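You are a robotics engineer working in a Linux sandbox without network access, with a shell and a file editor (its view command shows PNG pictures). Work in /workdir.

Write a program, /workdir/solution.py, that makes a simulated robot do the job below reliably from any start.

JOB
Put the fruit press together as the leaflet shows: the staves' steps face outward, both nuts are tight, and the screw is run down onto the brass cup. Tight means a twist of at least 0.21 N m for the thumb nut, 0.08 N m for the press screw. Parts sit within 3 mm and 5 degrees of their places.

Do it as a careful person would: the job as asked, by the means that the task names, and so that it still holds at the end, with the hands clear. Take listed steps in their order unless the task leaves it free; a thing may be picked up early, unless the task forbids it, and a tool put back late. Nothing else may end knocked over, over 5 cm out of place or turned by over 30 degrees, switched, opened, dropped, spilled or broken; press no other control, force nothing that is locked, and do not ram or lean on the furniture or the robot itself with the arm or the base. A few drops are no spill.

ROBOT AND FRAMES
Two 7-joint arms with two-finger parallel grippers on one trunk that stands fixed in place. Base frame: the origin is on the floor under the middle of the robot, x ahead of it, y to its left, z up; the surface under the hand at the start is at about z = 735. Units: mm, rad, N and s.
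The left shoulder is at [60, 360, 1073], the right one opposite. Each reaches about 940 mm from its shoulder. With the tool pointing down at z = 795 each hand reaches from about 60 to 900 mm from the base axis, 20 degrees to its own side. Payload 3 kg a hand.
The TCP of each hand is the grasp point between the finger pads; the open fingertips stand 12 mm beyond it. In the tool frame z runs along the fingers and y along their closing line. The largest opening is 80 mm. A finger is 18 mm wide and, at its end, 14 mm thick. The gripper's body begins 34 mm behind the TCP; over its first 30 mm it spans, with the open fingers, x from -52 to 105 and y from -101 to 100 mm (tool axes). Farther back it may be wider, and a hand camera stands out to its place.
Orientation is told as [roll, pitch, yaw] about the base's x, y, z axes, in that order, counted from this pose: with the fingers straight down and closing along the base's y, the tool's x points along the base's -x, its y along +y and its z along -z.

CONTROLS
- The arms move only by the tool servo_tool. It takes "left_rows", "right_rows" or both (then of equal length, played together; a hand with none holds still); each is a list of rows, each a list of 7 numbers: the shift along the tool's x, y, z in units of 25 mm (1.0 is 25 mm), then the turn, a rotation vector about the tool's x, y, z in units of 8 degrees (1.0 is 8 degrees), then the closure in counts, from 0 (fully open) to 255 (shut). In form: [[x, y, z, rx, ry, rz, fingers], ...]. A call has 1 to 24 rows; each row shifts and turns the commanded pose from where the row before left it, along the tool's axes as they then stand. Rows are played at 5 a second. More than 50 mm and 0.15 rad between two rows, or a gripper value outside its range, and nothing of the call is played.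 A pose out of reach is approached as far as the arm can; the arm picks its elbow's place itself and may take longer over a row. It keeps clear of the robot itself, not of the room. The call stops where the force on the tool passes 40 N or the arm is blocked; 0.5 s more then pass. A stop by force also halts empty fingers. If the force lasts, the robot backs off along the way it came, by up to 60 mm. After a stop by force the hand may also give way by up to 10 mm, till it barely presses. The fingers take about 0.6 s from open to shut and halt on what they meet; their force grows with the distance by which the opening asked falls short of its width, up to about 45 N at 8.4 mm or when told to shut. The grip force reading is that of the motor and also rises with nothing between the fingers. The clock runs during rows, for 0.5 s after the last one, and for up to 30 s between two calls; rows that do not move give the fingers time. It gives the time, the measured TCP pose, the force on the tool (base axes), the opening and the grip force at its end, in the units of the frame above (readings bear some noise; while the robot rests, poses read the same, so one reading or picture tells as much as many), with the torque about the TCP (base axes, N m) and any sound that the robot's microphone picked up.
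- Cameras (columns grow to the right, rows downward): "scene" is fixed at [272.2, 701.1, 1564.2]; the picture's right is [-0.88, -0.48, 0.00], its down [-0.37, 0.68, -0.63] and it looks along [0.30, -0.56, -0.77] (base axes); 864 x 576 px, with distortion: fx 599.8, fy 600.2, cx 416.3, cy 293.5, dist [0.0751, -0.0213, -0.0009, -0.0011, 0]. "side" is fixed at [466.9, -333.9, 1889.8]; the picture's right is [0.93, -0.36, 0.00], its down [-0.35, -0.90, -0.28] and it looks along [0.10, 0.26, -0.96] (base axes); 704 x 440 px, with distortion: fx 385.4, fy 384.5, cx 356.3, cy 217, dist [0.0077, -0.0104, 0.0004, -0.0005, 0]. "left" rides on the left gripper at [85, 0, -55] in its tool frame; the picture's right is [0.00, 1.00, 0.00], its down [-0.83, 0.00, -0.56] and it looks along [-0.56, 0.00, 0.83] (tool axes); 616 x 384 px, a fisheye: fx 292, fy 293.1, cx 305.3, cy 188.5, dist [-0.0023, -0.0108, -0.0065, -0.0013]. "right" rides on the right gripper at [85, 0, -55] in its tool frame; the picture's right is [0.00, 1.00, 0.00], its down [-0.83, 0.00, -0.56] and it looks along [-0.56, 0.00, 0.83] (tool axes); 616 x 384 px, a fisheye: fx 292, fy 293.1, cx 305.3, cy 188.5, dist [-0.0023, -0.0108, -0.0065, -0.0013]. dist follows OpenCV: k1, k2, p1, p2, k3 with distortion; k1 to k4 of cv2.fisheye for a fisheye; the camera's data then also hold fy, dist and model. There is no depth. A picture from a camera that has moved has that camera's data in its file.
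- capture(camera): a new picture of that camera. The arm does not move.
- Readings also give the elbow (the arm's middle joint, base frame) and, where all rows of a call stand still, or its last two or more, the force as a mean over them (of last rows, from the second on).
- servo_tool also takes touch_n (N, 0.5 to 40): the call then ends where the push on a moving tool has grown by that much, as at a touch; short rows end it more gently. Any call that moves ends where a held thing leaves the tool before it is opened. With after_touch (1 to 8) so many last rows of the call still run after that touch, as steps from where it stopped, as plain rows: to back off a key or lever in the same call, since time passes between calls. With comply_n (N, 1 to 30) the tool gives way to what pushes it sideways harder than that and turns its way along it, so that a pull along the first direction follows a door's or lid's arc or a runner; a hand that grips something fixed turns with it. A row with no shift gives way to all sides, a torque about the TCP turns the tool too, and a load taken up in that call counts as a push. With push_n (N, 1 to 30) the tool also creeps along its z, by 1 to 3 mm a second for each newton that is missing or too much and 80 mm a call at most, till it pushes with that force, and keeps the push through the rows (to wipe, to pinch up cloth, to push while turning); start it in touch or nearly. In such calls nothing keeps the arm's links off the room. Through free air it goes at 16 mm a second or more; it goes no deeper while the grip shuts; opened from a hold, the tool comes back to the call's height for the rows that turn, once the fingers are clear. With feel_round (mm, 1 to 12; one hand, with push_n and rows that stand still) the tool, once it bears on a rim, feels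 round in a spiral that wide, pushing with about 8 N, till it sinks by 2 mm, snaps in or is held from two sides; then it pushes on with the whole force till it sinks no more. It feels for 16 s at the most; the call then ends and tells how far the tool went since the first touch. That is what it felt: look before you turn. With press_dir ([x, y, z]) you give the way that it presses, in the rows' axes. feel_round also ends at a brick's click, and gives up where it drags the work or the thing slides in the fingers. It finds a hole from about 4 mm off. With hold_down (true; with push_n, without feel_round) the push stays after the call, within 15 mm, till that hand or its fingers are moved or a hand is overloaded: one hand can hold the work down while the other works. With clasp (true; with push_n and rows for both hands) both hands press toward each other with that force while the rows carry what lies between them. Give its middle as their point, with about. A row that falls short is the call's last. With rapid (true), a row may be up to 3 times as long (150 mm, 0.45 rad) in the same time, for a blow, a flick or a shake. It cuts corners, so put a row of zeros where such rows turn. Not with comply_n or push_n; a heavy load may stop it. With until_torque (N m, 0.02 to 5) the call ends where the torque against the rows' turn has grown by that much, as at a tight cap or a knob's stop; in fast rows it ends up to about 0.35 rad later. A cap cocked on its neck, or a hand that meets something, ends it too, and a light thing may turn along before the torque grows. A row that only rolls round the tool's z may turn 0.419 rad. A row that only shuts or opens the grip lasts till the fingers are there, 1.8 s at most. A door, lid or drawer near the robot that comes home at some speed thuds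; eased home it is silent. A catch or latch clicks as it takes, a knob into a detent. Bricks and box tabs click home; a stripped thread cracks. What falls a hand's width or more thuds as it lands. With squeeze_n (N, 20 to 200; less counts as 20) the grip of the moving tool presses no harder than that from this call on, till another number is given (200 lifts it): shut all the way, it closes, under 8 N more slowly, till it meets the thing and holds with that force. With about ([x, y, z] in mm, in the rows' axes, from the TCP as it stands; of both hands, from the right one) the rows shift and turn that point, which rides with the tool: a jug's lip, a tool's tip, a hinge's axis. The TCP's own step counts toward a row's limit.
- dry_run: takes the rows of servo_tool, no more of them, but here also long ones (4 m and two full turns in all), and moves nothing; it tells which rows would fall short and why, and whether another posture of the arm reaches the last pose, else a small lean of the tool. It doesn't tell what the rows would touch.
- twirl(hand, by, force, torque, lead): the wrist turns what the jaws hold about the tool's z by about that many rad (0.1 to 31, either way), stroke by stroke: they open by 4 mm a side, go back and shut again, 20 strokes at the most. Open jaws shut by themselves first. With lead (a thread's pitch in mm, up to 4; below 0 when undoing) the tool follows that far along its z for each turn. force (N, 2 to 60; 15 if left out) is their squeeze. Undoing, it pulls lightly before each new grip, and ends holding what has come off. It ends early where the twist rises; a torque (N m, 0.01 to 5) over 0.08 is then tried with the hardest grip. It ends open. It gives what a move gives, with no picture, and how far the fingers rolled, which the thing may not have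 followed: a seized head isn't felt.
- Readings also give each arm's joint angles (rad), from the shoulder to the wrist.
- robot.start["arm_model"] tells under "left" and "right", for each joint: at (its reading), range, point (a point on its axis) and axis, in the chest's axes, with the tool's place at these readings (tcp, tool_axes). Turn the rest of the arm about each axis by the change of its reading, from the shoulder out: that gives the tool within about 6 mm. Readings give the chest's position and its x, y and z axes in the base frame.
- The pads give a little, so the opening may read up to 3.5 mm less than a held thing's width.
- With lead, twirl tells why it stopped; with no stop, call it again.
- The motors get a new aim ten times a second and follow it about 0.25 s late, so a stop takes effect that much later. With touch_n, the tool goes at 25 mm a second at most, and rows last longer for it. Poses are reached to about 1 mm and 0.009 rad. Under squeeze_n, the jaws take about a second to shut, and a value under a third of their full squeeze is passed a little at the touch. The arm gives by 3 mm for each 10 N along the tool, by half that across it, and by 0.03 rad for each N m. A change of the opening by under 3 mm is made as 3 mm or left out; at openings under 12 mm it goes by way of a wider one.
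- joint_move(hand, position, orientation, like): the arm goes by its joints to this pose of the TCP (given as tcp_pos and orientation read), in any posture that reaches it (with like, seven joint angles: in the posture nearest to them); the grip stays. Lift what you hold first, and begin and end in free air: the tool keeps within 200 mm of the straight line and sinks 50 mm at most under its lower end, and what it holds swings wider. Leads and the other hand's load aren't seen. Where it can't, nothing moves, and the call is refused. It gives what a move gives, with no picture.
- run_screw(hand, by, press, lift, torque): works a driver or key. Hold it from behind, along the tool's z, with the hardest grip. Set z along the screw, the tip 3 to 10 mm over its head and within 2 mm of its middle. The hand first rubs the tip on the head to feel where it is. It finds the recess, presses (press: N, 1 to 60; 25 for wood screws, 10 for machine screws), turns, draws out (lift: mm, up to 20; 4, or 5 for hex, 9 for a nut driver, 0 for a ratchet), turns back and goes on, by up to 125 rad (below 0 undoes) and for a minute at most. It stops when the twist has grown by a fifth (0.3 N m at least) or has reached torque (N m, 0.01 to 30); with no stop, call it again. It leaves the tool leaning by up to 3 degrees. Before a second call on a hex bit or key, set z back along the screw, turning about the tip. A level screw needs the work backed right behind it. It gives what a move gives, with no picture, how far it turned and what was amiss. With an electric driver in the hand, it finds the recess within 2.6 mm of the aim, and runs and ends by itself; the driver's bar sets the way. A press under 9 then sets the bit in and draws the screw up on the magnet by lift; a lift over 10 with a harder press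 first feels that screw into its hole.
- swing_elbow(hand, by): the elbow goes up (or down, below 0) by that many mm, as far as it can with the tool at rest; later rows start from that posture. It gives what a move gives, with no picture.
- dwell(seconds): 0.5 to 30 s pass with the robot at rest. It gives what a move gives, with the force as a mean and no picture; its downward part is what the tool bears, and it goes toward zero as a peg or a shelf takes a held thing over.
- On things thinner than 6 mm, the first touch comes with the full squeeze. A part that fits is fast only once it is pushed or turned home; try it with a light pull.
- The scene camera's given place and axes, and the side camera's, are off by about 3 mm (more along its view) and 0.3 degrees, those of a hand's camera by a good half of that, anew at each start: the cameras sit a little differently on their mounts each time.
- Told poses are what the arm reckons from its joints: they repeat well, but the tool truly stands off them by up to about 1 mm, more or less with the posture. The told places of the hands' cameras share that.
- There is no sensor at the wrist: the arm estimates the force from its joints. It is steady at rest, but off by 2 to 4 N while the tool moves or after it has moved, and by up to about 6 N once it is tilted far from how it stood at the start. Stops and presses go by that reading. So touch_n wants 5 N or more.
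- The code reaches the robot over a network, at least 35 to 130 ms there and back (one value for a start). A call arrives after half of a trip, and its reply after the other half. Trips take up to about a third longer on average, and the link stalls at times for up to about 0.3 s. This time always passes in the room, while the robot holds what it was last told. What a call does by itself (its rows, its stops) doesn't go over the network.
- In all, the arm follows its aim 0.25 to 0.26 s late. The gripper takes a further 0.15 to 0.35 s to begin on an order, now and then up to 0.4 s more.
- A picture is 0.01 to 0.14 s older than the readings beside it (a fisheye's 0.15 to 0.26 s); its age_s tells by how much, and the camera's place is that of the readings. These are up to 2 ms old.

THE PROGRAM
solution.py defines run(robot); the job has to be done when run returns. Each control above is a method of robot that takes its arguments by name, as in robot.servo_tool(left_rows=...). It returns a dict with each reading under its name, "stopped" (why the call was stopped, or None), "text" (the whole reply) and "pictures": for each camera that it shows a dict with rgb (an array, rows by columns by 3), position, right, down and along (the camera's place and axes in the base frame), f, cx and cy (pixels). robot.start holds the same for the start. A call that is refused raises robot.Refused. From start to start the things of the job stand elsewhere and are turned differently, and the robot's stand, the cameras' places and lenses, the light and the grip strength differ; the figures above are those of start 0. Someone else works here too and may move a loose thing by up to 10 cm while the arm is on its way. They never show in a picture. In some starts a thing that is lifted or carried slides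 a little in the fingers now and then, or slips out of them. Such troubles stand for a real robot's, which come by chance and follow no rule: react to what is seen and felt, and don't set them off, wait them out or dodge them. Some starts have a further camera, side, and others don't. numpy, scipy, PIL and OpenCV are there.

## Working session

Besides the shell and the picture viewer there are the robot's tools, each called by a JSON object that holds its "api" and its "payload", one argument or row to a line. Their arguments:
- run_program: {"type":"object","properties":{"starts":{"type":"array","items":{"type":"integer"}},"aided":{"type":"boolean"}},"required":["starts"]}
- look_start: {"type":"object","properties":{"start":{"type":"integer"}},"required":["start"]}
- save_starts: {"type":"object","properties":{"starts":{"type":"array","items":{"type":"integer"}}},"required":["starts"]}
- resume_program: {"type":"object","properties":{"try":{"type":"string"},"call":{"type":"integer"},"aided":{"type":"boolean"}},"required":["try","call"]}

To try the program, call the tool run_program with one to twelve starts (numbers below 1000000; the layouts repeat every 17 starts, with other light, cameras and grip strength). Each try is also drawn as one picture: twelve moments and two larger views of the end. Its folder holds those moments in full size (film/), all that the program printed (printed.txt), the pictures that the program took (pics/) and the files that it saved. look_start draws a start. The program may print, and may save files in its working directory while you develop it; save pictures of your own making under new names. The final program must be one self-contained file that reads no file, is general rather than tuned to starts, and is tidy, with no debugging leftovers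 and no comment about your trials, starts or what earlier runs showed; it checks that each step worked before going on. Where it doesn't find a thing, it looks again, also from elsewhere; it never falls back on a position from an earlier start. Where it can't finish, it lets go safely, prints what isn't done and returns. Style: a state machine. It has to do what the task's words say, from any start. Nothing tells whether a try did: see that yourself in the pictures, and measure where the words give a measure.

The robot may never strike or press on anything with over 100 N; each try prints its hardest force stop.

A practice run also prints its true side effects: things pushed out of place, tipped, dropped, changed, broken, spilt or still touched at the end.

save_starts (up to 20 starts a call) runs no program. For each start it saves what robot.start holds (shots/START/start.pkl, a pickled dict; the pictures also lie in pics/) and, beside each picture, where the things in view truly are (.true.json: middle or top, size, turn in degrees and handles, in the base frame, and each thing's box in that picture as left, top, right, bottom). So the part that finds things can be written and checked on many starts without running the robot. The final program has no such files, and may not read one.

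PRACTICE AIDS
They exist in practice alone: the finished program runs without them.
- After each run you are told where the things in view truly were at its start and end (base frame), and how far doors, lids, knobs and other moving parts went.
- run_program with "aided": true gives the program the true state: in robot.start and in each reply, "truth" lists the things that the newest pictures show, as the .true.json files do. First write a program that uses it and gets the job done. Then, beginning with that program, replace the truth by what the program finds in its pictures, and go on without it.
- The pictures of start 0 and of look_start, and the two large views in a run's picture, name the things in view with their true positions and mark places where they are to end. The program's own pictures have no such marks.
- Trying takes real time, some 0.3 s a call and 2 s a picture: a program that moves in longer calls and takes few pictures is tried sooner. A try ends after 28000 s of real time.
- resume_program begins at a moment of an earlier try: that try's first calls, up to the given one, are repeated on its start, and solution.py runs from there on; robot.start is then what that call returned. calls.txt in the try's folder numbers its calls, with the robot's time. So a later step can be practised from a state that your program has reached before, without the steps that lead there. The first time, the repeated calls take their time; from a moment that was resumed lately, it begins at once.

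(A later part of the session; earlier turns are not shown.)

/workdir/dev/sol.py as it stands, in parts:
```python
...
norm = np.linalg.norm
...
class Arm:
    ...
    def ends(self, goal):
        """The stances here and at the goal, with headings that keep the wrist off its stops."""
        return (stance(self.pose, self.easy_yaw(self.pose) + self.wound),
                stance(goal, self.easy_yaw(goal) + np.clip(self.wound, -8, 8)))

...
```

{"api": "run_program", "payload": {
  "starts": [141,142,143,144,145,146,147,148,149,150,153,156]
}}

```text
start 141: the program ran to its end; ended at 1300 s after 500 calls; force stops 0; side effects: none; picture: runs/046_start141/film.png
truly, at the start (base frame, mm): press base middle [590.0, -163.0, 837.0], turned -83.0 degrees; stave middle [485.0, 73.0, 793.0], turned -92.0 degrees; stave middle [483.0, 21.0, 793.0], turned -92.0 degrees; stave middle [527.0, 71.0, 793.0], turned -92.0 degrees; stave middle [525.0, 19.0, 793.0], turned -92.0 degrees; stave middle [569.0, 69.0, 793.0], turned -92.0 degrees; stave middle [567.0, 17.0, 793.0], turned -92.0 degrees; stave middle [611.0, 67.0, 793.0], turned -92.0 degrees; stave middle [609.0, 15.0, 793.0], turned -92.0 degrees; stave middle [653.0, 66.0, 793.0], turned -92.0 degrees; stave middle [651.0, 14.0, 793.0], turned -92.0 degrees; wide hoop middle [436.0, 257.0, 743.0], turned -98.0 degrees; narrow hoop middle [622.0, 246.0, 743.0], turned -77.0 degrees; pressing plate middle [367.0, -371.0, 771.0], turned 178.0 degrees; thrust cup middle [494.0, -506.0, 743.0], turned 21.0 degrees; press beam middle [711.0, -484.0, 748.0], turned 87.0 degrees
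truly, at the end (base frame, mm): press base middle [590.0, -163.0, 837.0], turned -83.0 degrees; stave middle [559.0, -200.0, 830.0], turned -48.0 degrees; stave middle [551.0, -135.0, 830.0], turned -119.0 degrees; stave middle [624.0, -213.0, 830.0], turned 25.0 degrees; stave middle [589.0, -217.0, 830.0], turned -11.0 degrees; stave middle [649.0, -189.0, 830.0], turned 61.0 degrees; stave middle [641.0, -124.0, 830.0], turned 132.0 degrees; stave middle [576.0, -111.0, 830.0], turned -155.0 degrees; stave middle [544.0, -169.0, 830.0], turned -83.0 degrees; stave middle [655.0, -155.0, 830.0], turned 97.0 degrees; stave middle [611.0, -107.0, 830.0], turned 170.0 degrees; wide hoop middle [600.0, -163.0, 806.0], turned -173.0 degrees; narrow hoop middle [601.0, -163.0, 870.0], turned -173.0 degrees; pressing plate middle [599.0, -162.0, 834.0], turned -155.0 degrees; thrust cup middle [599.0, -162.0, 866.0], turned 57.0 degrees; press beam middle [600.0, -162.0, 920.0], turned 97.0 degrees
REACH: the plate is not where it was
Found the plate again
ALIGN: the beam has slid in the fingers
The nut is tight: 0.54 N m
The nut is tight: 0.47 N m
The screw is tight: 0.30 N m
The press is put together

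start 142: the program ran to its end; ended at 1269 s after 491 calls; force stops 0; side effects: none; picture: runs/046_start142/film.png
truly, at the start (base frame, mm): press base middle [630.0, -98.0, 837.0], turned -92.0 degrees; stave middle [590.0, 175.0, 793.0], turned -97.0 degrees; stave middle [584.0, 123.0, 793.0], turned -97.0 degrees; stave middle [632.0, 170.0, 793.0], turned -97.0 degrees; stave middle [626.0, 118.0, 793.0], turned -97.0 degrees; stave middle [673.0, 165.0, 793.0], turned -97.0 degrees; stave middle [667.0, 113.0, 793.0], turned -97.0 degrees; stave middle [715.0, 160.0, 793.0], turned -97.0 degrees; stave middle [709.0, 109.0, 793.0], turned -97.0 degrees; stave middle [757.0, 155.0, 793.0], turned -97.0 degrees; stave middle [751.0, 104.0, 793.0], turned -97.0 degrees; wide hoop middle [495.0, 312.0, 743.0], turned 86.0 degrees; narrow hoop middle [714.0, 333.0, 743.0], turned 114.0 degrees; pressing plate middle [487.0, -342.0, 771.0], turned 180.0 degrees; thrust cup middle [853.0, -144.0, 743.0], turned -162.0 degrees; press beam middle [833.0, -444.0, 748.0], turned 89.0 degrees
truly, at the end (base frame, mm): press base middle [630.0, -98.0, 837.0], turned -92.0 degrees; stave middle [655.0, -152.0, 830.0], turned 16.0 degrees; stave middle [684.0, -133.0, 830.0], turned 52.0 degrees; stave middle [625.0, -45.0, 830.0], turned -165.0 degrees; stave middle [659.0, -46.0, 830.0], turned 161.0 degrees; stave middle [596.0, -64.0, 830.0], turned -128.0 degrees; stave middle [594.0, -129.0, 830.0], turned -56.0 degrees; stave middle [696.0, -100.0, 830.0], turned 88.0 degrees; stave middle [687.0, -68.0, 830.0], turned 124.0 degrees; stave middle [585.0, -96.0, 830.0], turned -92.0 degrees; stave middle [621.0, -151.0, 830.0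], turned -20.0 degrees; wide hoop middle [641.0, -100.0, 806.0], turned -2.0 degrees; narrow hoop middle [640.0, -100.0, 870.0], turned -3.0 degrees; pressing plate middle [640.0, -98.0, 834.0], turned -172.0 degrees; thrust cup middle [640.0, -99.0, 866.0], turned -144.0 degrees; press beam middle [641.0, -99.0, 920.0], turned 88.0 degrees
INSERT: the stave did not go in
The nut is tight: 0.62 N m
The nut is tight: 0.45 N m
The screw is tight: 0.38 N m
The press is put together

start 143: the program ran to its end; ended at 1186 s after 487 calls; force stops 0; side effects: none; picture: runs/046_start143/film.png
truly, at the start (base frame, mm): press base middle [569.0, 60.0, 837.0], turned -88.0 degrees; stave middle [380.0, 321.0, 793.0], turned -105.0 degrees; stave middle [367.0, 270.0, 793.0], turned -105.0 degrees; stave middle [421.0, 310.0, 793.0], turned -105.0 degrees; stave middle [407.0, 260.0, 793.0], turned -105.0 degrees; stave middle [461.0, 299.0, 793.0], turned -105.0 degrees; stave middle [448.0, 249.0, 793.0], turned -105.0 degrees; stave middle [502.0, 288.0, 793.0], turned -105.0 degrees; stave middle [488.0, 238.0, 793.0], turned -105.0 degrees; stave middle [542.0, 277.0, 793.0], turned -105.0 degrees; stave middle [529.0, 227.0, 793.0], turned -105.0 degrees; wide hoop middle [430.0, 527.0, 743.0], turned -101.0 degrees; narrow hoop middle [719.0, 452.0, 743.0], turned -1.0 degrees; pressing plate middle [434.0, -147.0, 771.0], turned 159.0 degrees; thrust cup middle [581.0, -123.0, 743.0], turned -115.0 degrees; press beam middle [676.0, -212.0, 748.0], turned 81.0 degrees
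truly, at the end (base frame, mm): press base middle [569.0, 60.0, 837.0], turned -89.0 degrees; stave middle [625.0, 28.0, 830.0], turned 55.0 degrees; stave middle [523.0, 59.0, 830.0], turned -89.0 degrees; stave middle [624.0, 94.0, 830.0], turned 127.0 degrees; stave middle [595.0, 113.0, 830.0], turned 163.0 degrees; stave middle [635.0, 61.0, 830.0], turned 92.0 degrees; stave middle [598.0, 7.0, 830.0], turned 19.0 degrees; stave middle [533.0, 92.0, 830.0], turned -124.0 degrees; stave middle [535.0, 26.0, 830.0], turned -53.0 degrees; stave middle [560.0, 112.0, 830.0], turned -161.0 degrees; stave middle [563.0, 6.0, 830.0], turned -16.0 degrees; wide hoop middle [580.0, 60.0, 806.0], turned -179.0 degrees; narrow hoop middle [581.0, 60.0, 870.0], turned 2.0 degrees; pressing plate middle [578.0, 61.0, 834.0], turned -154.0 degrees; thrust cup middle [579.0, 60.0, 866.0], turned -77.0 degrees; press beam middle [579.0, 61.0, 920.0], turned 91.0 degrees
The nut is tight: 0.49 N m
The nut is tight: 0.46 N m
The screw is tight: 0.33 N m
The press is put together

start 144: the program ran to its end; ended at 1213 s after 469 calls; force stops 0; side effects: none; picture: runs/046_start144/film.png
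truly, at the start (base frame, mm): press base middle [619.0, -151.0, 837.0], turned -91.0 degrees; stave middle [505.0, 77.0, 793.0], turned -92.0 degrees; stave middle [503.0, 25.0, 793.0], turned -92.0 degrees; stave middle [547.0, 75.0, 793.0], turned -92.0 degrees; stave middle [545.0, 23.0, 793.0], turned -92.0 degrees; stave middle [589.0, 74.0, 793.0], turned -92.0 degrees; stave middle [587.0, 22.0, 793.0], turned -92.0 degrees; stave middle [631.0, 73.0, 793.0], turned -92.0 degrees; stave middle [629.0, 21.0, 793.0], turned -92.0 degrees; stave middle [673.0, 71.0, 793.0], turned -92.0 degrees; stave middle [671.0, 19.0, 793.0], turned -92.0 degrees; wide hoop middle [530.0, 236.0, 743.0], turned -49.0 degrees; narrow hoop middle [715.0, 225.0, 743.0], turned -33.0 degrees; pressing plate middle [541.0, -355.0, 771.0], turned 96.0 degrees; thrust cup middle [500.0, -499.0, 743.0], turned 60.0 degrees; press beam middle [725.0, -439.0, 748.0], turned -94.0 degrees
truly, at the end (base frame, mm): press base middle [619.0, -151.0, 837.0], turned -91.0 degrees; stave middle [573.0, -150.0, 830.0], turned -91.0 degrees; stave middle [610.0, -203.0, 830.0], turned -19.0 degrees; stave middle [645.0, -204.0, 830.0], turned 17.0 degrees; stave middle [673.0, -185.0, 830.0], turned 53.0 degrees; stave middle [684.0, -152.0, 830.0], turned 89.0 degrees; stave middle [674.0, -119.0, 830.0], turned 125.0 degrees; stave middle [646.0, -98.0, 830.0], turned 161.0 degrees; stave middle [583.0, -183.0, 830.0], turned -55.0 degrees; stave middle [612.0, -98.0, 830.0], turned -163.0 degrees; stave middle [584.0, -118.0, 830.0], turned -127.0 degrees; wide hoop middle [629.0, -151.0, 806.0], turned 179.0 degrees; narrow hoop middle [630.0, -151.0, 870.0], turned -1.0 degrees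; pressing plate middle [628.0, -152.0, 834.0], turned 85.0 degrees; thrust cup middle [628.0, -152.0, 866.0], turned 89.0 degrees; press beam middle [628.0, -150.0, 920.0], turned -91.0 degrees
ALIGN: the beam has slid in the fingers
The nut is tight: 0.48 N m
The nut is tight: 0.46 N m
The screw is tight: 0.34 N m
The press is put together

start 145: the program ran to its end; ended at 1280 s after 493 calls; force stops 0; side effects: none; picture: runs/046_start145/film.png
truly, at the start (base frame, mm): press base middle [604.0, -22.0, 837.0], turned -91.0 degrees; stave middle [477.0, 274.0, 793.0], turned -102.0 degrees; stave middle [466.0, 223.0, 793.0], turned -102.0 degrees; stave middle [519.0, 265.0, 793.0], turned -102.0 degrees; stave middle [508.0, 214.0, 793.0], turned -102.0 degrees; stave middle [560.0, 256.0, 793.0], turned -102.0 degrees; stave middle [549.0, 205.0, 793.0], turned -102.0 degrees; stave middle [601.0, 247.0, 793.0], turned -102.0 degrees; stave middle [590.0, 196.0, 793.0], turned -102.0 degrees; stave middle [642.0, 238.0, 793.0], turned -102.0 degrees; stave middle [631.0, 188.0, 793.0], turned -102.0 degrees; wide hoop middle [570.0, 476.0, 743.0], turned -96.0 degrees; narrow hoop middle [846.0, 382.0, 743.0], turned -4.0 degrees; pressing plate middle [460.0, -234.0, 771.0], turned 40.0 degrees; thrust cup middle [447.0, -347.0, 743.0], turned -93.0 degrees; press beam middle [783.0, -113.0, 748.0], turned 98.0 degrees
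truly, at the end (base frame, mm): press base middle [603.0, -22.0, 837.0], turned -91.0 degrees; stave middle [568.0, 12.0, 830.0], turned -127.0 degrees; stave middle [632.0, 31.0, 830.0], turned 161.0 degrees; stave middle [629.0, -76.0, 830.0], turned 17.0 degrees; stave middle [659.0, 10.0, 830.0], turned 125.0 degrees; stave middle [597.0, 32.0, 830.0], turned -163.0 degrees; stave middle [594.0, -75.0, 830.0], turned -19.0 degrees; stave middle [658.0, -56.0, 830.0], turned 53.0 degrees; stave middle [557.0, -20.0, 830.0], turned -91.0 degrees; stave middle [669.0, -23.0, 830.0], turned 89.0 degrees; stave middle [567.0, -54.0, 830.0], turned -55.0 degrees; wide hoop middle [614.0, -21.0, 806.0], turned 179.0 degrees; narrow hoop middle [613.0, -22.0, 870.0], turned -2.0 degrees; pressing plate middle [613.0, -22.0, 834.0], turned 17.0 degrees; thrust cup middle [613.0, -22.0, 866.0], turned -83.0 degrees; press beam middle [613.0, -23.0, 920.0], turned -91.0 degrees
INSERT: the plate did not go in
ALIGN: the beam has slid in the fingers
The nut is tight: 0.59 N m
The nut is tight: 0.49 N m
The screw is tight: 0.32 N m
The press is put together

start 146: the program ran to its end; ended at 1308 s after 501 calls; force stops 0; side effects: none; picture: runs/046_start146/film.png
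truly, at the start (base frame, mm): press base middle [638.0, 69.0, 837.0], turned -89.0 degrees; stave middle [567.0, 292.0, 793.0], turned -89.0 degrees; stave middle [568.0, 240.0, 793.0], turned -89.0 degrees; stave middle [609.0, 293.0, 793.0], turned -89.0 degrees; stave middle [610.0, 241.0, 793.0], turned -89.0 degrees; stave middle [651.0, 294.0, 793.0], turned -89.0 degrees; stave middle [652.0, 242.0, 793.0], turned -89.0 degrees; stave middle [693.0, 295.0, 793.0], turned -89.0 degrees; stave middle [694.0, 243.0, 793.0], turned -89.0 degrees; stave middle [735.0, 296.0, 793.0], turned -89.0 degrees; stave middle [736.0, 244.0, 793.0], turned -89.0 degrees; wide hoop middle [537.0, 463.0, 743.0], turned 1.0 degrees; narrow hoop middle [783.0, 443.0, 743.0], turned -76.0 degrees; pressing plate middle [605.0, -150.0, 771.0], turned 146.0 degrees; thrust cup middle [821.0, 20.0, 743.0], turned -36.0 degrees; press beam middle [841.0, -220.0, 748.0], turned -4.0 degrees
truly, at the end (base frame, mm): press base middle [638.0, 69.0, 837.0], turned -89.0 degrees; stave middle [630.0, 122.0, 830.0], turned -161.0 degrees; stave middle [665.0, 122.0, 830.0], turned 163.0 degrees; stave middle [602.0, 101.0, 830.0], turned -125.0 degrees; stave middle [631.0, 16.0, 830.0], turned -17.0 degrees; stave middle [666.0, 15.0, 830.0], turned 19.0 degrees; stave middle [603.0, 35.0, 830.0], turned -54.0 degrees; stave middle [704.0, 70.0, 830.0], turned 91.0 degrees; stave middle [592.0, 68.0, 830.0], turned -89.0 degrees; stave middle [694.0, 36.0, 830.0], turned 56.0 degrees; stave middle [693.0, 102.0, 830.0], turned 127.0 degrees; wide hoop middle [649.0, 69.0, 806.0], turned -179.0 degrees; narrow hoop middle [649.0, 68.0, 870.0], turned -179.0 degrees; pressing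 plate middle [648.0, 69.0, 834.0], turned 112.0 degrees; thrust cup middle [648.0, 68.0, 866.0], turned 5.0 degrees; press beam middle [648.0, 69.0, 920.0], turned 91.0 degrees
REACH: the cup is not where it was
Found the cup again
The nut is tight: 0.58 N m
The nut is tight: 0.45 N m
The screw is tight: 0.65 N m
The press is put together

start 147: the program ran to its end; ended at 1282 s after 540 calls; force stops 0; side effects: none; picture: runs/046_start147/film.png
truly, at the start (base frame, mm): press base middle [516.0, 8.0, 837.0], turned -91.0 degrees; stave middle [406.0, 231.0, 793.0], turned -90.0 degrees; stave middle [406.0, 179.0, 793.0], turned -90.0 degrees; stave middle [448.0, 231.0, 793.0], turned -90.0 degrees; stave middle [448.0, 179.0, 793.0], turned -90.0 degrees; stave middle [490.0, 231.0, 793.0], turned -90.0 degrees; stave middle [490.0, 179.0, 793.0], turned -90.0 degrees; stave middle [532.0, 231.0, 793.0], turned -90.0 degrees; stave middle [532.0, 179.0, 793.0], turned -90.0 degrees; stave middle [574.0, 231.0, 793.0], turned -90.0 degrees; stave middle [574.0, 179.0, 793.0], turned -90.0 degrees; wide hoop middle [438.0, 417.0, 743.0], turned -28.0 degrees; narrow hoop middle [753.0, 314.0, 743.0], turned -120.0 degrees; pressing plate middle [378.0, -210.0, 771.0], turned 169.0 degrees; thrust cup middle [551.0, -192.0, 743.0], turned 103.0 degrees; press beam middle [684.0, -289.0, 748.0], turned 93.0 degrees
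truly, at the end (base frame, mm): press base middle [515.0, 8.0, 837.0], turned -90.0 degrees; stave middle [480.0, 41.0, 830.0], turned -126.0 degrees; stave middle [508.0, -45.0, 830.0], turned -19.0 degrees; stave middle [570.0, -25.0, 830.0], turned 54.0 degrees; stave middle [571.0, 41.0, 830.0], turned 125.0 degrees; stave middle [543.0, -45.0, 830.0], turned 18.0 degrees; stave middle [480.0, -24.0, 830.0], turned -55.0 degrees; stave middle [509.0, 62.0, 830.0], turned -163.0 degrees; stave middle [543.0, 61.0, 830.0], turned 162.0 degrees; stave middle [581.0, 8.0, 830.0], turned 90.0 degrees; stave middle [470.0, 9.0, 830.0], turned -91.0 degrees; wide hoop middle [527.0, 8.0, 806.0], turned 179.0 degrees; narrow hoop middle [526.0, 7.0, 870.0], turned 0.0 degrees; pressing plate middle [526.0, 8.0, 834.0], turned 149.0 degrees; thrust cup middle [526.0, 8.0, 866.0], turned 28.0 degrees; press beam middle [525.0, 9.0, 920.0], turned -90.0 degrees
The nut is tight: 0.55 N m
The nut is tight: 0.48 N m
The screw is tight: 0.31 N m
The press is put together

start 148: the program ran to its end; ended at 1388 s after 526 calls; force stops 0; side effects: none; picture: runs/046_start148/film.png
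truly, at the start (base frame, mm): press base middle [654.0, -160.0, 837.0], turned 169.0 degrees; stave middle [572.0, 128.0, 793.0], turned -93.0 degrees; stave middle [570.0, 76.0, 793.0], turned -93.0 degrees; stave middle [614.0, 126.0, 793.0], turned -93.0 degrees; stave middle [612.0, 74.0, 793.0], turned -93.0 degrees; stave middle [656.0, 124.0, 793.0], turned -93.0 degrees; stave middle [654.0, 72.0, 793.0], turned -93.0 degrees; stave middle [698.0, 122.0, 793.0], turned -93.0 degrees; stave middle [696.0, 71.0, 793.0], turned -93.0 degrees; stave middle [740.0, 121.0, 793.0], turned -93.0 degrees; stave middle [738.0, 69.0, 793.0], turned -93.0 degrees; wide hoop middle [555.0, 310.0, 743.0], turned 65.0 degrees; narrow hoop middle [889.0, 227.0, 743.0], turned 125.0 degrees; pressing plate middle [552.0, -494.0, 771.0], turned 74.0 degrees; thrust cup middle [470.0, -130.0, 743.0], turned -108.0 degrees; press beam middle [838.0, -214.0, 748.0], turned -84.0 degrees
truly, at the end (base frame, mm): press base middle [654.0, -160.0, 837.0], turned 169.0 degrees; stave middle [693.0, -132.0, 830.0], turned 133.0 degrees; stave middle [676.0, -220.0, 830.0], turned 25.0 degrees; stave middle [642.0, -224.0, 830.0], turned -11.0 degrees; stave middle [701.0, -197.0, 830.0], turned 61.0 degrees; stave middle [708.0, -163.0, 830.0], turned 97.0 degrees; stave middle [611.0, -207.0, 830.0], turned -47.0 degrees; stave middle [664.0, -115.0, 830.0], turned 169.0 degrees; stave middle [597.0, -176.0, 830.0], turned -83.0 degrees; stave middle [629.0, -119.0, 830.0], turned -156.0 degrees; stave middle [604.0, -142.0, 830.0], turned -119.0 degrees; wide hoop middle [652.0, -170.0, 806.0], turned -101.0 degrees; narrow hoop middle [652.0, -171.0, 870.0], turned 79.0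 degrees; pressing plate middle [653.0, -169.0, 834.0], turned 68.0 degrees; thrust cup middle [653.0, -170.0, 866.0], turned -104.0 degrees; press beam middle [653.0, -169.0, 920.0], turned 169.0 degrees
ALIGN: the stave has slid in the fingers
DRAG: the beam had to be dragged out of a corner
Found the beam again
ALIGN: the nut has slid in the fingers
The nut is tight: 0.42 N m
The nut is tight: 0.38 N m
The screw is tight: 0.42 N m
The press is put together

start 149: the program ran to its end; ended at 1805 s after 715 calls; force stops 0; side effects: none; picture: runs/046_start149/film.png
truly, at the start (base frame, mm): press base middle [494.0, -49.0, 837.0], turned -85.0 degrees; stave middle [425.0, 183.0, 793.0], turned -89.0 degrees; stave middle [427.0, 131.0, 793.0], turned -89.0 degrees; stave middle [467.0, 184.0, 793.0], turned -89.0 degrees; stave middle [469.0, 132.0, 793.0], turned -89.0 degrees; stave middle [509.0, 185.0, 793.0], turned -89.0 degrees; stave middle [511.0, 133.0, 793.0], turned -89.0 degrees; stave middle [551.0, 186.0, 793.0], turned -89.0 degrees; stave middle [553.0, 134.0, 793.0], turned -89.0 degrees; stave middle [593.0, 187.0, 793.0], turned -89.0 degrees; stave middle [595.0, 135.0, 793.0], turned -89.0 degrees; wide hoop middle [459.0, 311.0, 743.0], turned 171.0 degrees; narrow hoop middle [791.0, 335.0, 743.0], turned -44.0 degrees; pressing plate middle [422.0, -270.0, 771.0], turned 177.0 degrees; thrust cup middle [692.0, -238.0, 743.0], turned -116.0 degrees; press beam middle [710.0, -413.0, 748.0], turned -112.0 degrees
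truly, at the end (base frame, mm): press base middle [493.0, -49.0, 837.0], turned -85.0 degrees; stave middle [546.0, -12.0, 830.0], turned 130.0 degrees; stave middle [551.0, -77.0, 830.0], turned 58.0 degrees; stave middle [517.0, 7.0, 830.0], turned 167.0 degrees; stave middle [559.0, -44.0, 830.0], turned 95.0 degrees; stave middle [490.0, -103.0, 830.0], turned -13.0 degrees; stave middle [447.0, -52.0, 830.0], turned -86.0 degrees; stave middle [525.0, -100.0, 830.0], turned 23.0 degrees; stave middle [455.0, -18.0, 830.0], turned -121.0 degrees; stave middle [482.0, 4.0, 830.0], turned -157.0 degrees; stave middle [460.0, -84.0, 830.0], turned -49.0 degrees; wide hoop middle [504.0, -48.0, 806.0], turned 4.0 degrees; narrow hoop middle [504.0, -48.0, 870.0], turned 4.0 degrees; pressing plate middle [504.0, -47.0, 834.0], turned 161.0 degrees; thrust cup middle [504.0, -47.0, 866.0], turned -110.0 degrees; press beam middle [504.0, -47.0, 920.0], turned -86.0 degrees
CARRY: the stave has slipped out of the fingers
Found the stave again
TAKE_OVER: the stave is held otherwise than thought
OFFER: the other hand can't take the stave
Found the stave again
REACH: the stave is not where it was
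Found the stave again
CARRY: the nut has slipped out of the fingers
Found the nut again
CARRY: the right arm was stopped on its way
CARRY: the right arm was stopped on its way
CARRY: the right arm was stopped on its way
CARRY: the right arm was stopped on its way
REACH: the right arm was stopped on its way
Found the nut again
The nut is tight: 0.34 N m
The nut is tight: 0.26 N m
The screw is tight: 0.82 N m
The press is put together

start 150: the program ran to its end; ended at 1391 s after 559 calls; force stops 0; side effects: none; picture: runs/046_start150/film.png
truly, at the start (base frame, mm): press base middle [649.0, -94.0, 837.0], turned -87.0 degrees; stave middle [581.0, 124.0, 793.0], turned -89.0 degrees; stave middle [582.0, 72.0, 793.0], turned -89.0 degrees; stave middle [623.0, 125.0, 793.0], turned -89.0 degrees; stave middle [624.0, 73.0, 793.0], turned -89.0 degrees; stave middle [665.0, 126.0, 793.0], turned -89.0 degrees; stave middle [666.0, 74.0, 793.0], turned -89.0 degrees; stave middle [707.0, 126.0, 793.0], turned -89.0 degrees; stave middle [708.0, 74.0, 793.0], turned -89.0 degrees; stave middle [749.0, 127.0, 793.0], turned -89.0 degrees; stave middle [750.0, 75.0, 793.0], turned -89.0 degrees; wide hoop middle [531.0, 318.0, 743.0], turned 72.0 degrees; narrow hoop middle [770.0, 262.0, 743.0], turned -5.0 degrees; pressing plate middle [516.0, -301.0, 771.0], turned -2.0 degrees; thrust cup middle [471.0, -86.0, 743.0], turned -43.0 degrees; press beam middle [794.0, -369.0, 748.0], turned -105.0 degrees
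truly, at the end (base frame, mm): press base middle [648.0, -94.0, 837.0], turned -87.0 degrees; stave middle [679.0, -146.0, 830.0], turned 21.0 degrees; stave middle [705.0, -124.0, 830.0], turned 57.0 degrees; stave middle [638.0, -42.0, 830.0], turned -159.0 degrees; stave middle [644.0, -147.0, 830.0], turned -15.0 degrees; stave middle [612.0, -63.0, 830.0], turned -123.0 degrees; stave middle [615.0, -129.0, 830.0], turned -51.0 degrees; stave middle [714.0, -90.0, 830.0], turned 93.0 degrees; stave middle [701.0, -58.0, 830.0], turned 129.0 degrees; stave middle [603.0, -96.0, 830.0], turned -87.0 degrees; stave middle [673.0, -39.0, 830.0], turned 165.0 degrees; wide hoop middle [657.0, -94.0, 806.0], turned 4.0 degrees; narrow hoop middle [659.0, -94.0, 870.0], turned 3.0 degrees; pressing plate middle [658.0, -94.0, 834.0], turned -19.0 degrees; thrust cup middle [658.0, -94.0, 866.0], turned -15.0 degrees; press beam middle [658.0, -94.0, 920.0], turned -86.0 degrees
CARRY: the stave has slipped out of the fingers
Found the stave again
ALIGN: the stave has slid in the fingers
INSERT: the stave did not go in
CARRY: the stave has slipped out of the fingers
Found the stave again
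CARRY: the stave has slipped out of the fingers
Found the stave again
CARRY: the stave has slipped out of the fingers
Found the stave again
The nut is tight: 0.41 N m
The nut is tight: 0.57 N m
The screw is tight: 0.32 N m
The press is put together

start 153: the program ran to its end; ended at 1400 s after 609 calls; force stops 0; side effects: none; picture: runs/046_start153/film.png
truly, at the start (base frame, mm): press base middle [581.0, -112.0, 837.0], turned 177.0 degrees; stave middle [487.0, 129.0, 793.0], turned -93.0 degrees; stave middle [485.0, 78.0, 793.0], turned -93.0 degrees; stave middle [529.0, 127.0, 793.0], turned -93.0 degrees; stave middle [527.0, 76.0, 793.0], turned -93.0 degrees; stave middle [571.0, 125.0, 793.0], turned -93.0 degrees; stave middle [568.0, 74.0, 793.0], turned -93.0 degrees; stave middle [613.0, 123.0, 793.0], turned -93.0 degrees; stave middle [610.0, 72.0, 793.0], turned -93.0 degrees; stave middle [655.0, 121.0, 793.0], turned -93.0 degrees; stave middle [652.0, 69.0, 793.0], turned -93.0 degrees; wide hoop middle [578.0, 395.0, 743.0], turned 106.0 degrees; narrow hoop middle [853.0, 285.0, 743.0], turned 122.0 degrees; pressing plate middle [505.0, -325.0, 771.0], turned -95.0 degrees; thrust cup middle [610.0, -289.0, 743.0], turned -116.0 degrees; press beam middle [754.0, -402.0, 748.0], turned -72.0 degrees
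truly, at the end (base frame, mm): press base middle [581.0, -113.0, 837.0], turned 176.0 degrees; stave middle [551.0, -75.0, 830.0], turned -148.0 degrees; stave middle [529.0, -102.0, 830.0], turned -112.0 degrees; stave middle [585.0, -67.0, 830.0], turned 176.0 degrees; stave middle [610.0, -170.0, 830.0], turned 32.0 degrees; stave middle [527.0, -136.0, 830.0], turned -76.0 degrees; stave middle [633.0, -143.0, 830.0], turned 69.0 degrees; stave middle [616.0, -80.0, 830.0], turned 140.0 degrees; stave middle [577.0, -178.0, 830.0], turned -4.0 degrees; stave middle [635.0, -109.0, 830.0], turned 104.0 degrees; stave middle [545.0, -165.0, 830.0], turned -39.0 degrees; wide hoop middle [582.0, -123.0, 806.0], turned -93.0 degrees; narrow hoop middle [581.0, -124.0, 870.0], turned 86.0 degrees; pressing plate middle [581.0, -122.0, 834.0], turned -4.0 degrees; thrust cup middle [582.0, -123.0, 866.0], turned -51.0 degrees; press beam middle [582.0, -122.0, 920.0], turned 176.0 degrees
ALIGN: the beam has slid in the fingers
The nut is tight: 0.51 N m
The nut is tight: 0.63 N m
The screw is tight: 0.31 N m
The press is put together

start 156: the program ran to its end; ended at 1300 s after 546 calls; force stops 0; side effects: none; picture: runs/046_start156/film.png
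truly, at the start (base frame, mm): press base middle [717.0, -7.0, 837.0], turned -91.0 degrees; stave middle [547.0, 250.0, 793.0], turned -92.0 degrees; stave middle [546.0, 198.0, 793.0], turned -92.0 degrees; stave middle [589.0, 248.0, 793.0], turned -92.0 degrees; stave middle [588.0, 196.0, 793.0], turned -92.0 degrees; stave middle [631.0, 247.0, 793.0], turned -92.0 degrees; stave middle [630.0, 195.0, 793.0], turned -92.0 degrees; stave middle [673.0, 246.0, 793.0], turned -92.0 degrees; stave middle [672.0, 194.0, 793.0], turned -92.0 degrees; stave middle [715.0, 245.0, 793.0], turned -92.0 degrees; stave middle [714.0, 193.0, 793.0], turned -92.0 degrees; wide hoop middle [545.0, 419.0, 743.0], turned 89.0 degrees; narrow hoop middle [783.0, 433.0, 743.0], turned -59.0 degrees; pressing plate middle [508.0, -96.0, 771.0], turned 28.0 degrees; thrust cup middle [541.0, -228.0, 743.0], turned 119.0 degrees; press beam middle [681.0, -388.0, 748.0], turned -65.0 degrees
truly, at the end (base frame, mm): press base middle [716.0, -7.0, 837.0], turned -91.0 degrees; stave middle [710.0, 46.0, 830.0], turned -163.0 degrees; stave middle [771.0, -41.0, 830.0], turned 54.0 degrees; stave middle [745.0, 45.0, 830.0], turned 161.0 degrees; stave middle [742.0, -61.0, 830.0], turned 17.0 degrees; stave middle [782.0, -8.0, 830.0], turned 89.0 degrees; stave middle [708.0, -60.0, 830.0], turned -19.0 degrees; stave middle [682.0, 27.0, 830.0], turned -127.0 degrees; stave middle [671.0, -6.0, 830.0], turned -91.0 degrees; stave middle [772.0, 25.0, 830.0], turned 125.0 degrees; stave middle [681.0, -39.0, 830.0], turned -55.0 degrees; wide hoop middle [726.0, -8.0, 806.0], turned -1.0 degrees; narrow hoop middle [728.0, -7.0, 870.0], turned -1.0 degrees; pressing plate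 middle [726.0, -7.0, 834.0], turned 63.0 degrees; thrust cup middle [726.0, -7.0, 866.0], turned 147.0 degrees; press beam middle [726.0, -7.0, 920.0], turned -91.0 degrees
INSERT: the stave did not go in
The nut is tight: 0.43 N m
The nut is tight: 0.34 N m
The screw is tight: 0.32 N m
The press is put together
```

```bash
cd /workdir/dev && cat > q4.py <<'E'
import numpy as np, math
T={
141:(-83,[(559,-200,-48),(551,-135,-119),(624,-213,25),(589,-217,-11),(649,-189,61),(641,-124,132),(576,-111,-155),(544,-169,-83),(655,-155,97),(611,-107,170)],[(600,-163,-173),(601,-163,-173),(599,-162),(599,-162),(600,-162,97)]),
142:(-92,[(655,-152,16),(684,-133,52),(625,-45,-165),(659,-46,161),(596,-64,-128),(594,-129,-56),(696,-100,88),(687,-68,124),(585,-96,-92),(621,-151,-20)],[(641,-100,-2),(640,-100,-3),(640,-98),(640,-99),(641,-99,88)]),
143:(-89,[(625,28,55),(523,59,-89),(624,94,127),(595,113,163),(635,61,92),(598,7,19),(533,92,-124),(535,26,-53),(560,112,-161),(563,6,-16)],[(580,60,-179),(581,60,2),(578,61),(579,60),(579,61,91)]),
144:(-91,[(573,-150,-91),(610,-203,-19),(645,-204,17),(673,-185,53),(684,-152,89),(674,-119,125),(646,-98,161),(583,-183,-55),(612,-98,-163),(584,-118,-127)],[(629,-151,179),(630,-151,-1),(628,-152),(628,-152),(628,-150,-91)]),
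145:(-91,[(568,12,-127),(632,31,161),(629,-76,17),(659,10,125),(597,32,-163),(594,-75,-19),(658,-56,53),(557,-20,-91),(669,-23,89),(567,-54,-55)],[(614,-21,179),(613,-22,-2),(613,-22),(613,-22),(613,-23,-91)]),
146:(-89,[(630,122,-161),(665,122,163),(602,101,-125),(631,16,-17),(666,15,19),(603,35,-54),(704,70,91),(592,68,-89),(694,36,56),(693,102,127)],[(649,69,-179),(649,68,-179),(648,69),(648,68),(648,69,91)]),
147:(-90,[(480,41,-126),(508,-45,-19),(570,-25,54),(571,41,125),(543,-45,18),(480,-24,-55),(509,62,-163),(543,61,162),(581,8,90),(470,9,-91)],[(527,8,179),(526,7,0),(526,8),(526,8),(525,9,-90)]),
148:(169,[(693,-132,133),(676,-220,25),(642,-224,-11),(701,-197,61),(708,-163,97),(611,-207,-47),(664,-115,169),(597,-176,-83),(629,-119,-156),(604,-142,-119)],[(652,-170,-101),(652,-171,79),(653,-169),(653,-170),(653,-169,169)]),
149:(-85,[(546,-12,130),(551,-77,58),(517,7,167),(559,-44,95),(490,-103,-13),(447,-52,-86),(525,-100,23),(455,-18,-121),(482,4,-157),(460,-84,-49)],[(504,-48,4),(504,-48,4),(504,-47),(504,-47),(504,-47,-86)]),
150:(-87,[(679,-146,21),(705,-124,57),(638,-42,-159),(644,-147,-15),(612,-63,-123),(615,-129,-51),(714,-90,93),(701,-58,129),(603,-96,-87),(673,-39,165)],[(657,-94,4),(659,-94,3),(658,-94),(658,-94),(658,-94,-86)]),
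153:(176,[(551,-75,-148),(529,-102,-112),(585,-67,176),(610,-170,32),(527,-136,-76),(633,-143,69),(616,-80,140),(577,-178,-4),(635,-109,104),(545,-165,-39)],[(582,-123,-93),(581,-124,86),(581,-122),(582,-123),(582,-122,176)]),
156:(-91,[(710,46,-163),(771,-41,54),(745,45,161),(742,-61,17),(782,-8,89),(708,-60,-19),(682,27,-127),(671,-6,-91),(772,25,125),(681,-39,-55)],[(726,-8,-1),(728,-7,-1),(726,-7),(726,-7),(726,-7,-91)])}
w=lambda a,p=360:(a+p/2)%p-p/2
for s,(yaw,st,rest) in T.items():
    st=np.array(st,float); c=st[:,:2].mean(0); d=st[:,:2]-c; ang=np.degrees(np.arctan2(d[:,1],d[:,0]))
    pocket=ang-w(ang-yaw-18,36); ideal=56*np.c_[np.cos(np.radians(pocket)),np.sin(np.radians(pocket))]
    print(s,'staves: off %.1f mm, turn-bearing %.0f..%.0f'%(np.linalg.norm(d-ideal,axis=1).max(),w(st[:,2]-pocket).min(),w(st[:,2]-pocket).max()),'| hoops, plate, cup, beam off',[round(float(np.hypot(*(np.array(r[:2])-c))),1) for r in rest],'turns',[w(rest[0][2]-yaw-90,180),w(rest[1][2]-yaw-90,180),w(rest[4][2]-yaw,180)])
E
python3 q4.py; python3 - <<'E'
import glob,cv2,numpy as np,json
ims=[]
for r in sorted(glob.glob('/workdir/runs/046_*')):
    P=sorted(glob.glob(r+'/pics/*.png'),key=lambda f:int(f.split('/')[-1].split('_')[0]))
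    im=cv2.imread(P[-3])[20:260,188:428]; im=cv2.resize(im,(380,380),interpolation=cv2.INTER_CUBIC)
    im=np.clip(im*(110/max(im.mean(),1)),0,255).astype(np.uint8)
    cv2.putText(im,r[-3:],(5,22),0,.8,(255,255,0),2); ims.append(im)
cv2.imwrite('/workdir/out/ends.png',np.vstack([np.hstack(ims[i:i+4]) for i in range(0,12,4)]))
E
```

```text
141 staves: off 0.5 mm, turn-bearing 89..91 | hoops, plate, cup, beam off [1.0, 1.5, 0.9, 0.9, 0.1] turns [0.0, 0.0, 0.0]
142 staves: off 1.0 mm, turn-bearing 89..91 | hoops, plate, cup, beam off [1.8, 1.6, 0.4, 0.6, 1.0] turns [0.0, -1.0, 0.0]
143 staves: off 1.1 mm, turn-bearing 90..91 | hoops, plate, cup, beam off [0.9, 1.9, 1.6, 0.2, 1.2] turns [0.0, 1.0, 0.0]
144 staves: off 1.0 mm, turn-bearing 90..90 | hoops, plate, cup, beam off [0.6, 1.6, 1.1, 1.1, 1.1] turns [0.0, 0.0, 0.0]
145 staves: off 0.9 mm, turn-bearing 90..90 | hoops, plate, cup, beam off [1.3, 0.1, 0.1, 0.1, 1.1] turns [0.0, -1.0, 0.0]
146 staves: off 1.1 mm, turn-bearing 89..91 | hoops, plate, cup, beam off [1.0, 1.2, 0.3, 0.7, 0.3] turns [0.0, 0.0, 0.0]
147 staves: off 0.9 mm, turn-bearing 89..90 | hoops, plate, cup, beam off [1.5, 1.4, 0.6, 0.6, 0.9] turns [-1.0, 0.0, 0.0]
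148 staves: off 0.9 mm, turn-bearing 89..90 | hoops, plate, cup, beam off [0.7, 1.6, 0.7, 0.7, 0.7] turns [0.0, 0.0, 0.0]
149 staves: off 1.2 mm, turn-bearing 89..90 | hoops, plate, cup, beam off [0.8, 0.8, 1.2, 1.2, 1.2] turns [-1.0, -1.0, -1.0]
150 staves: off 0.9 mm, turn-bearing 90..90 | hoops, plate, cup, beam off [1.5, 0.8, 0.7, 0.7, 0.7] turns [1.0, 0.0, 1.0]
153 staves: off 0.9 mm, turn-bearing 90..91 | hoops, plate, cup, beam off [1.3, 1.5, 0.5, 1.3, 1.3] turns [1.0, 0.0, 0.0]
156 staves: off 0.8 mm, turn-bearing 90..91 | hoops, plate, cup, beam off [0.9, 1.6, 0.4, 0.4, 0.4] turns [0.0, 0.0, 0.0]
```

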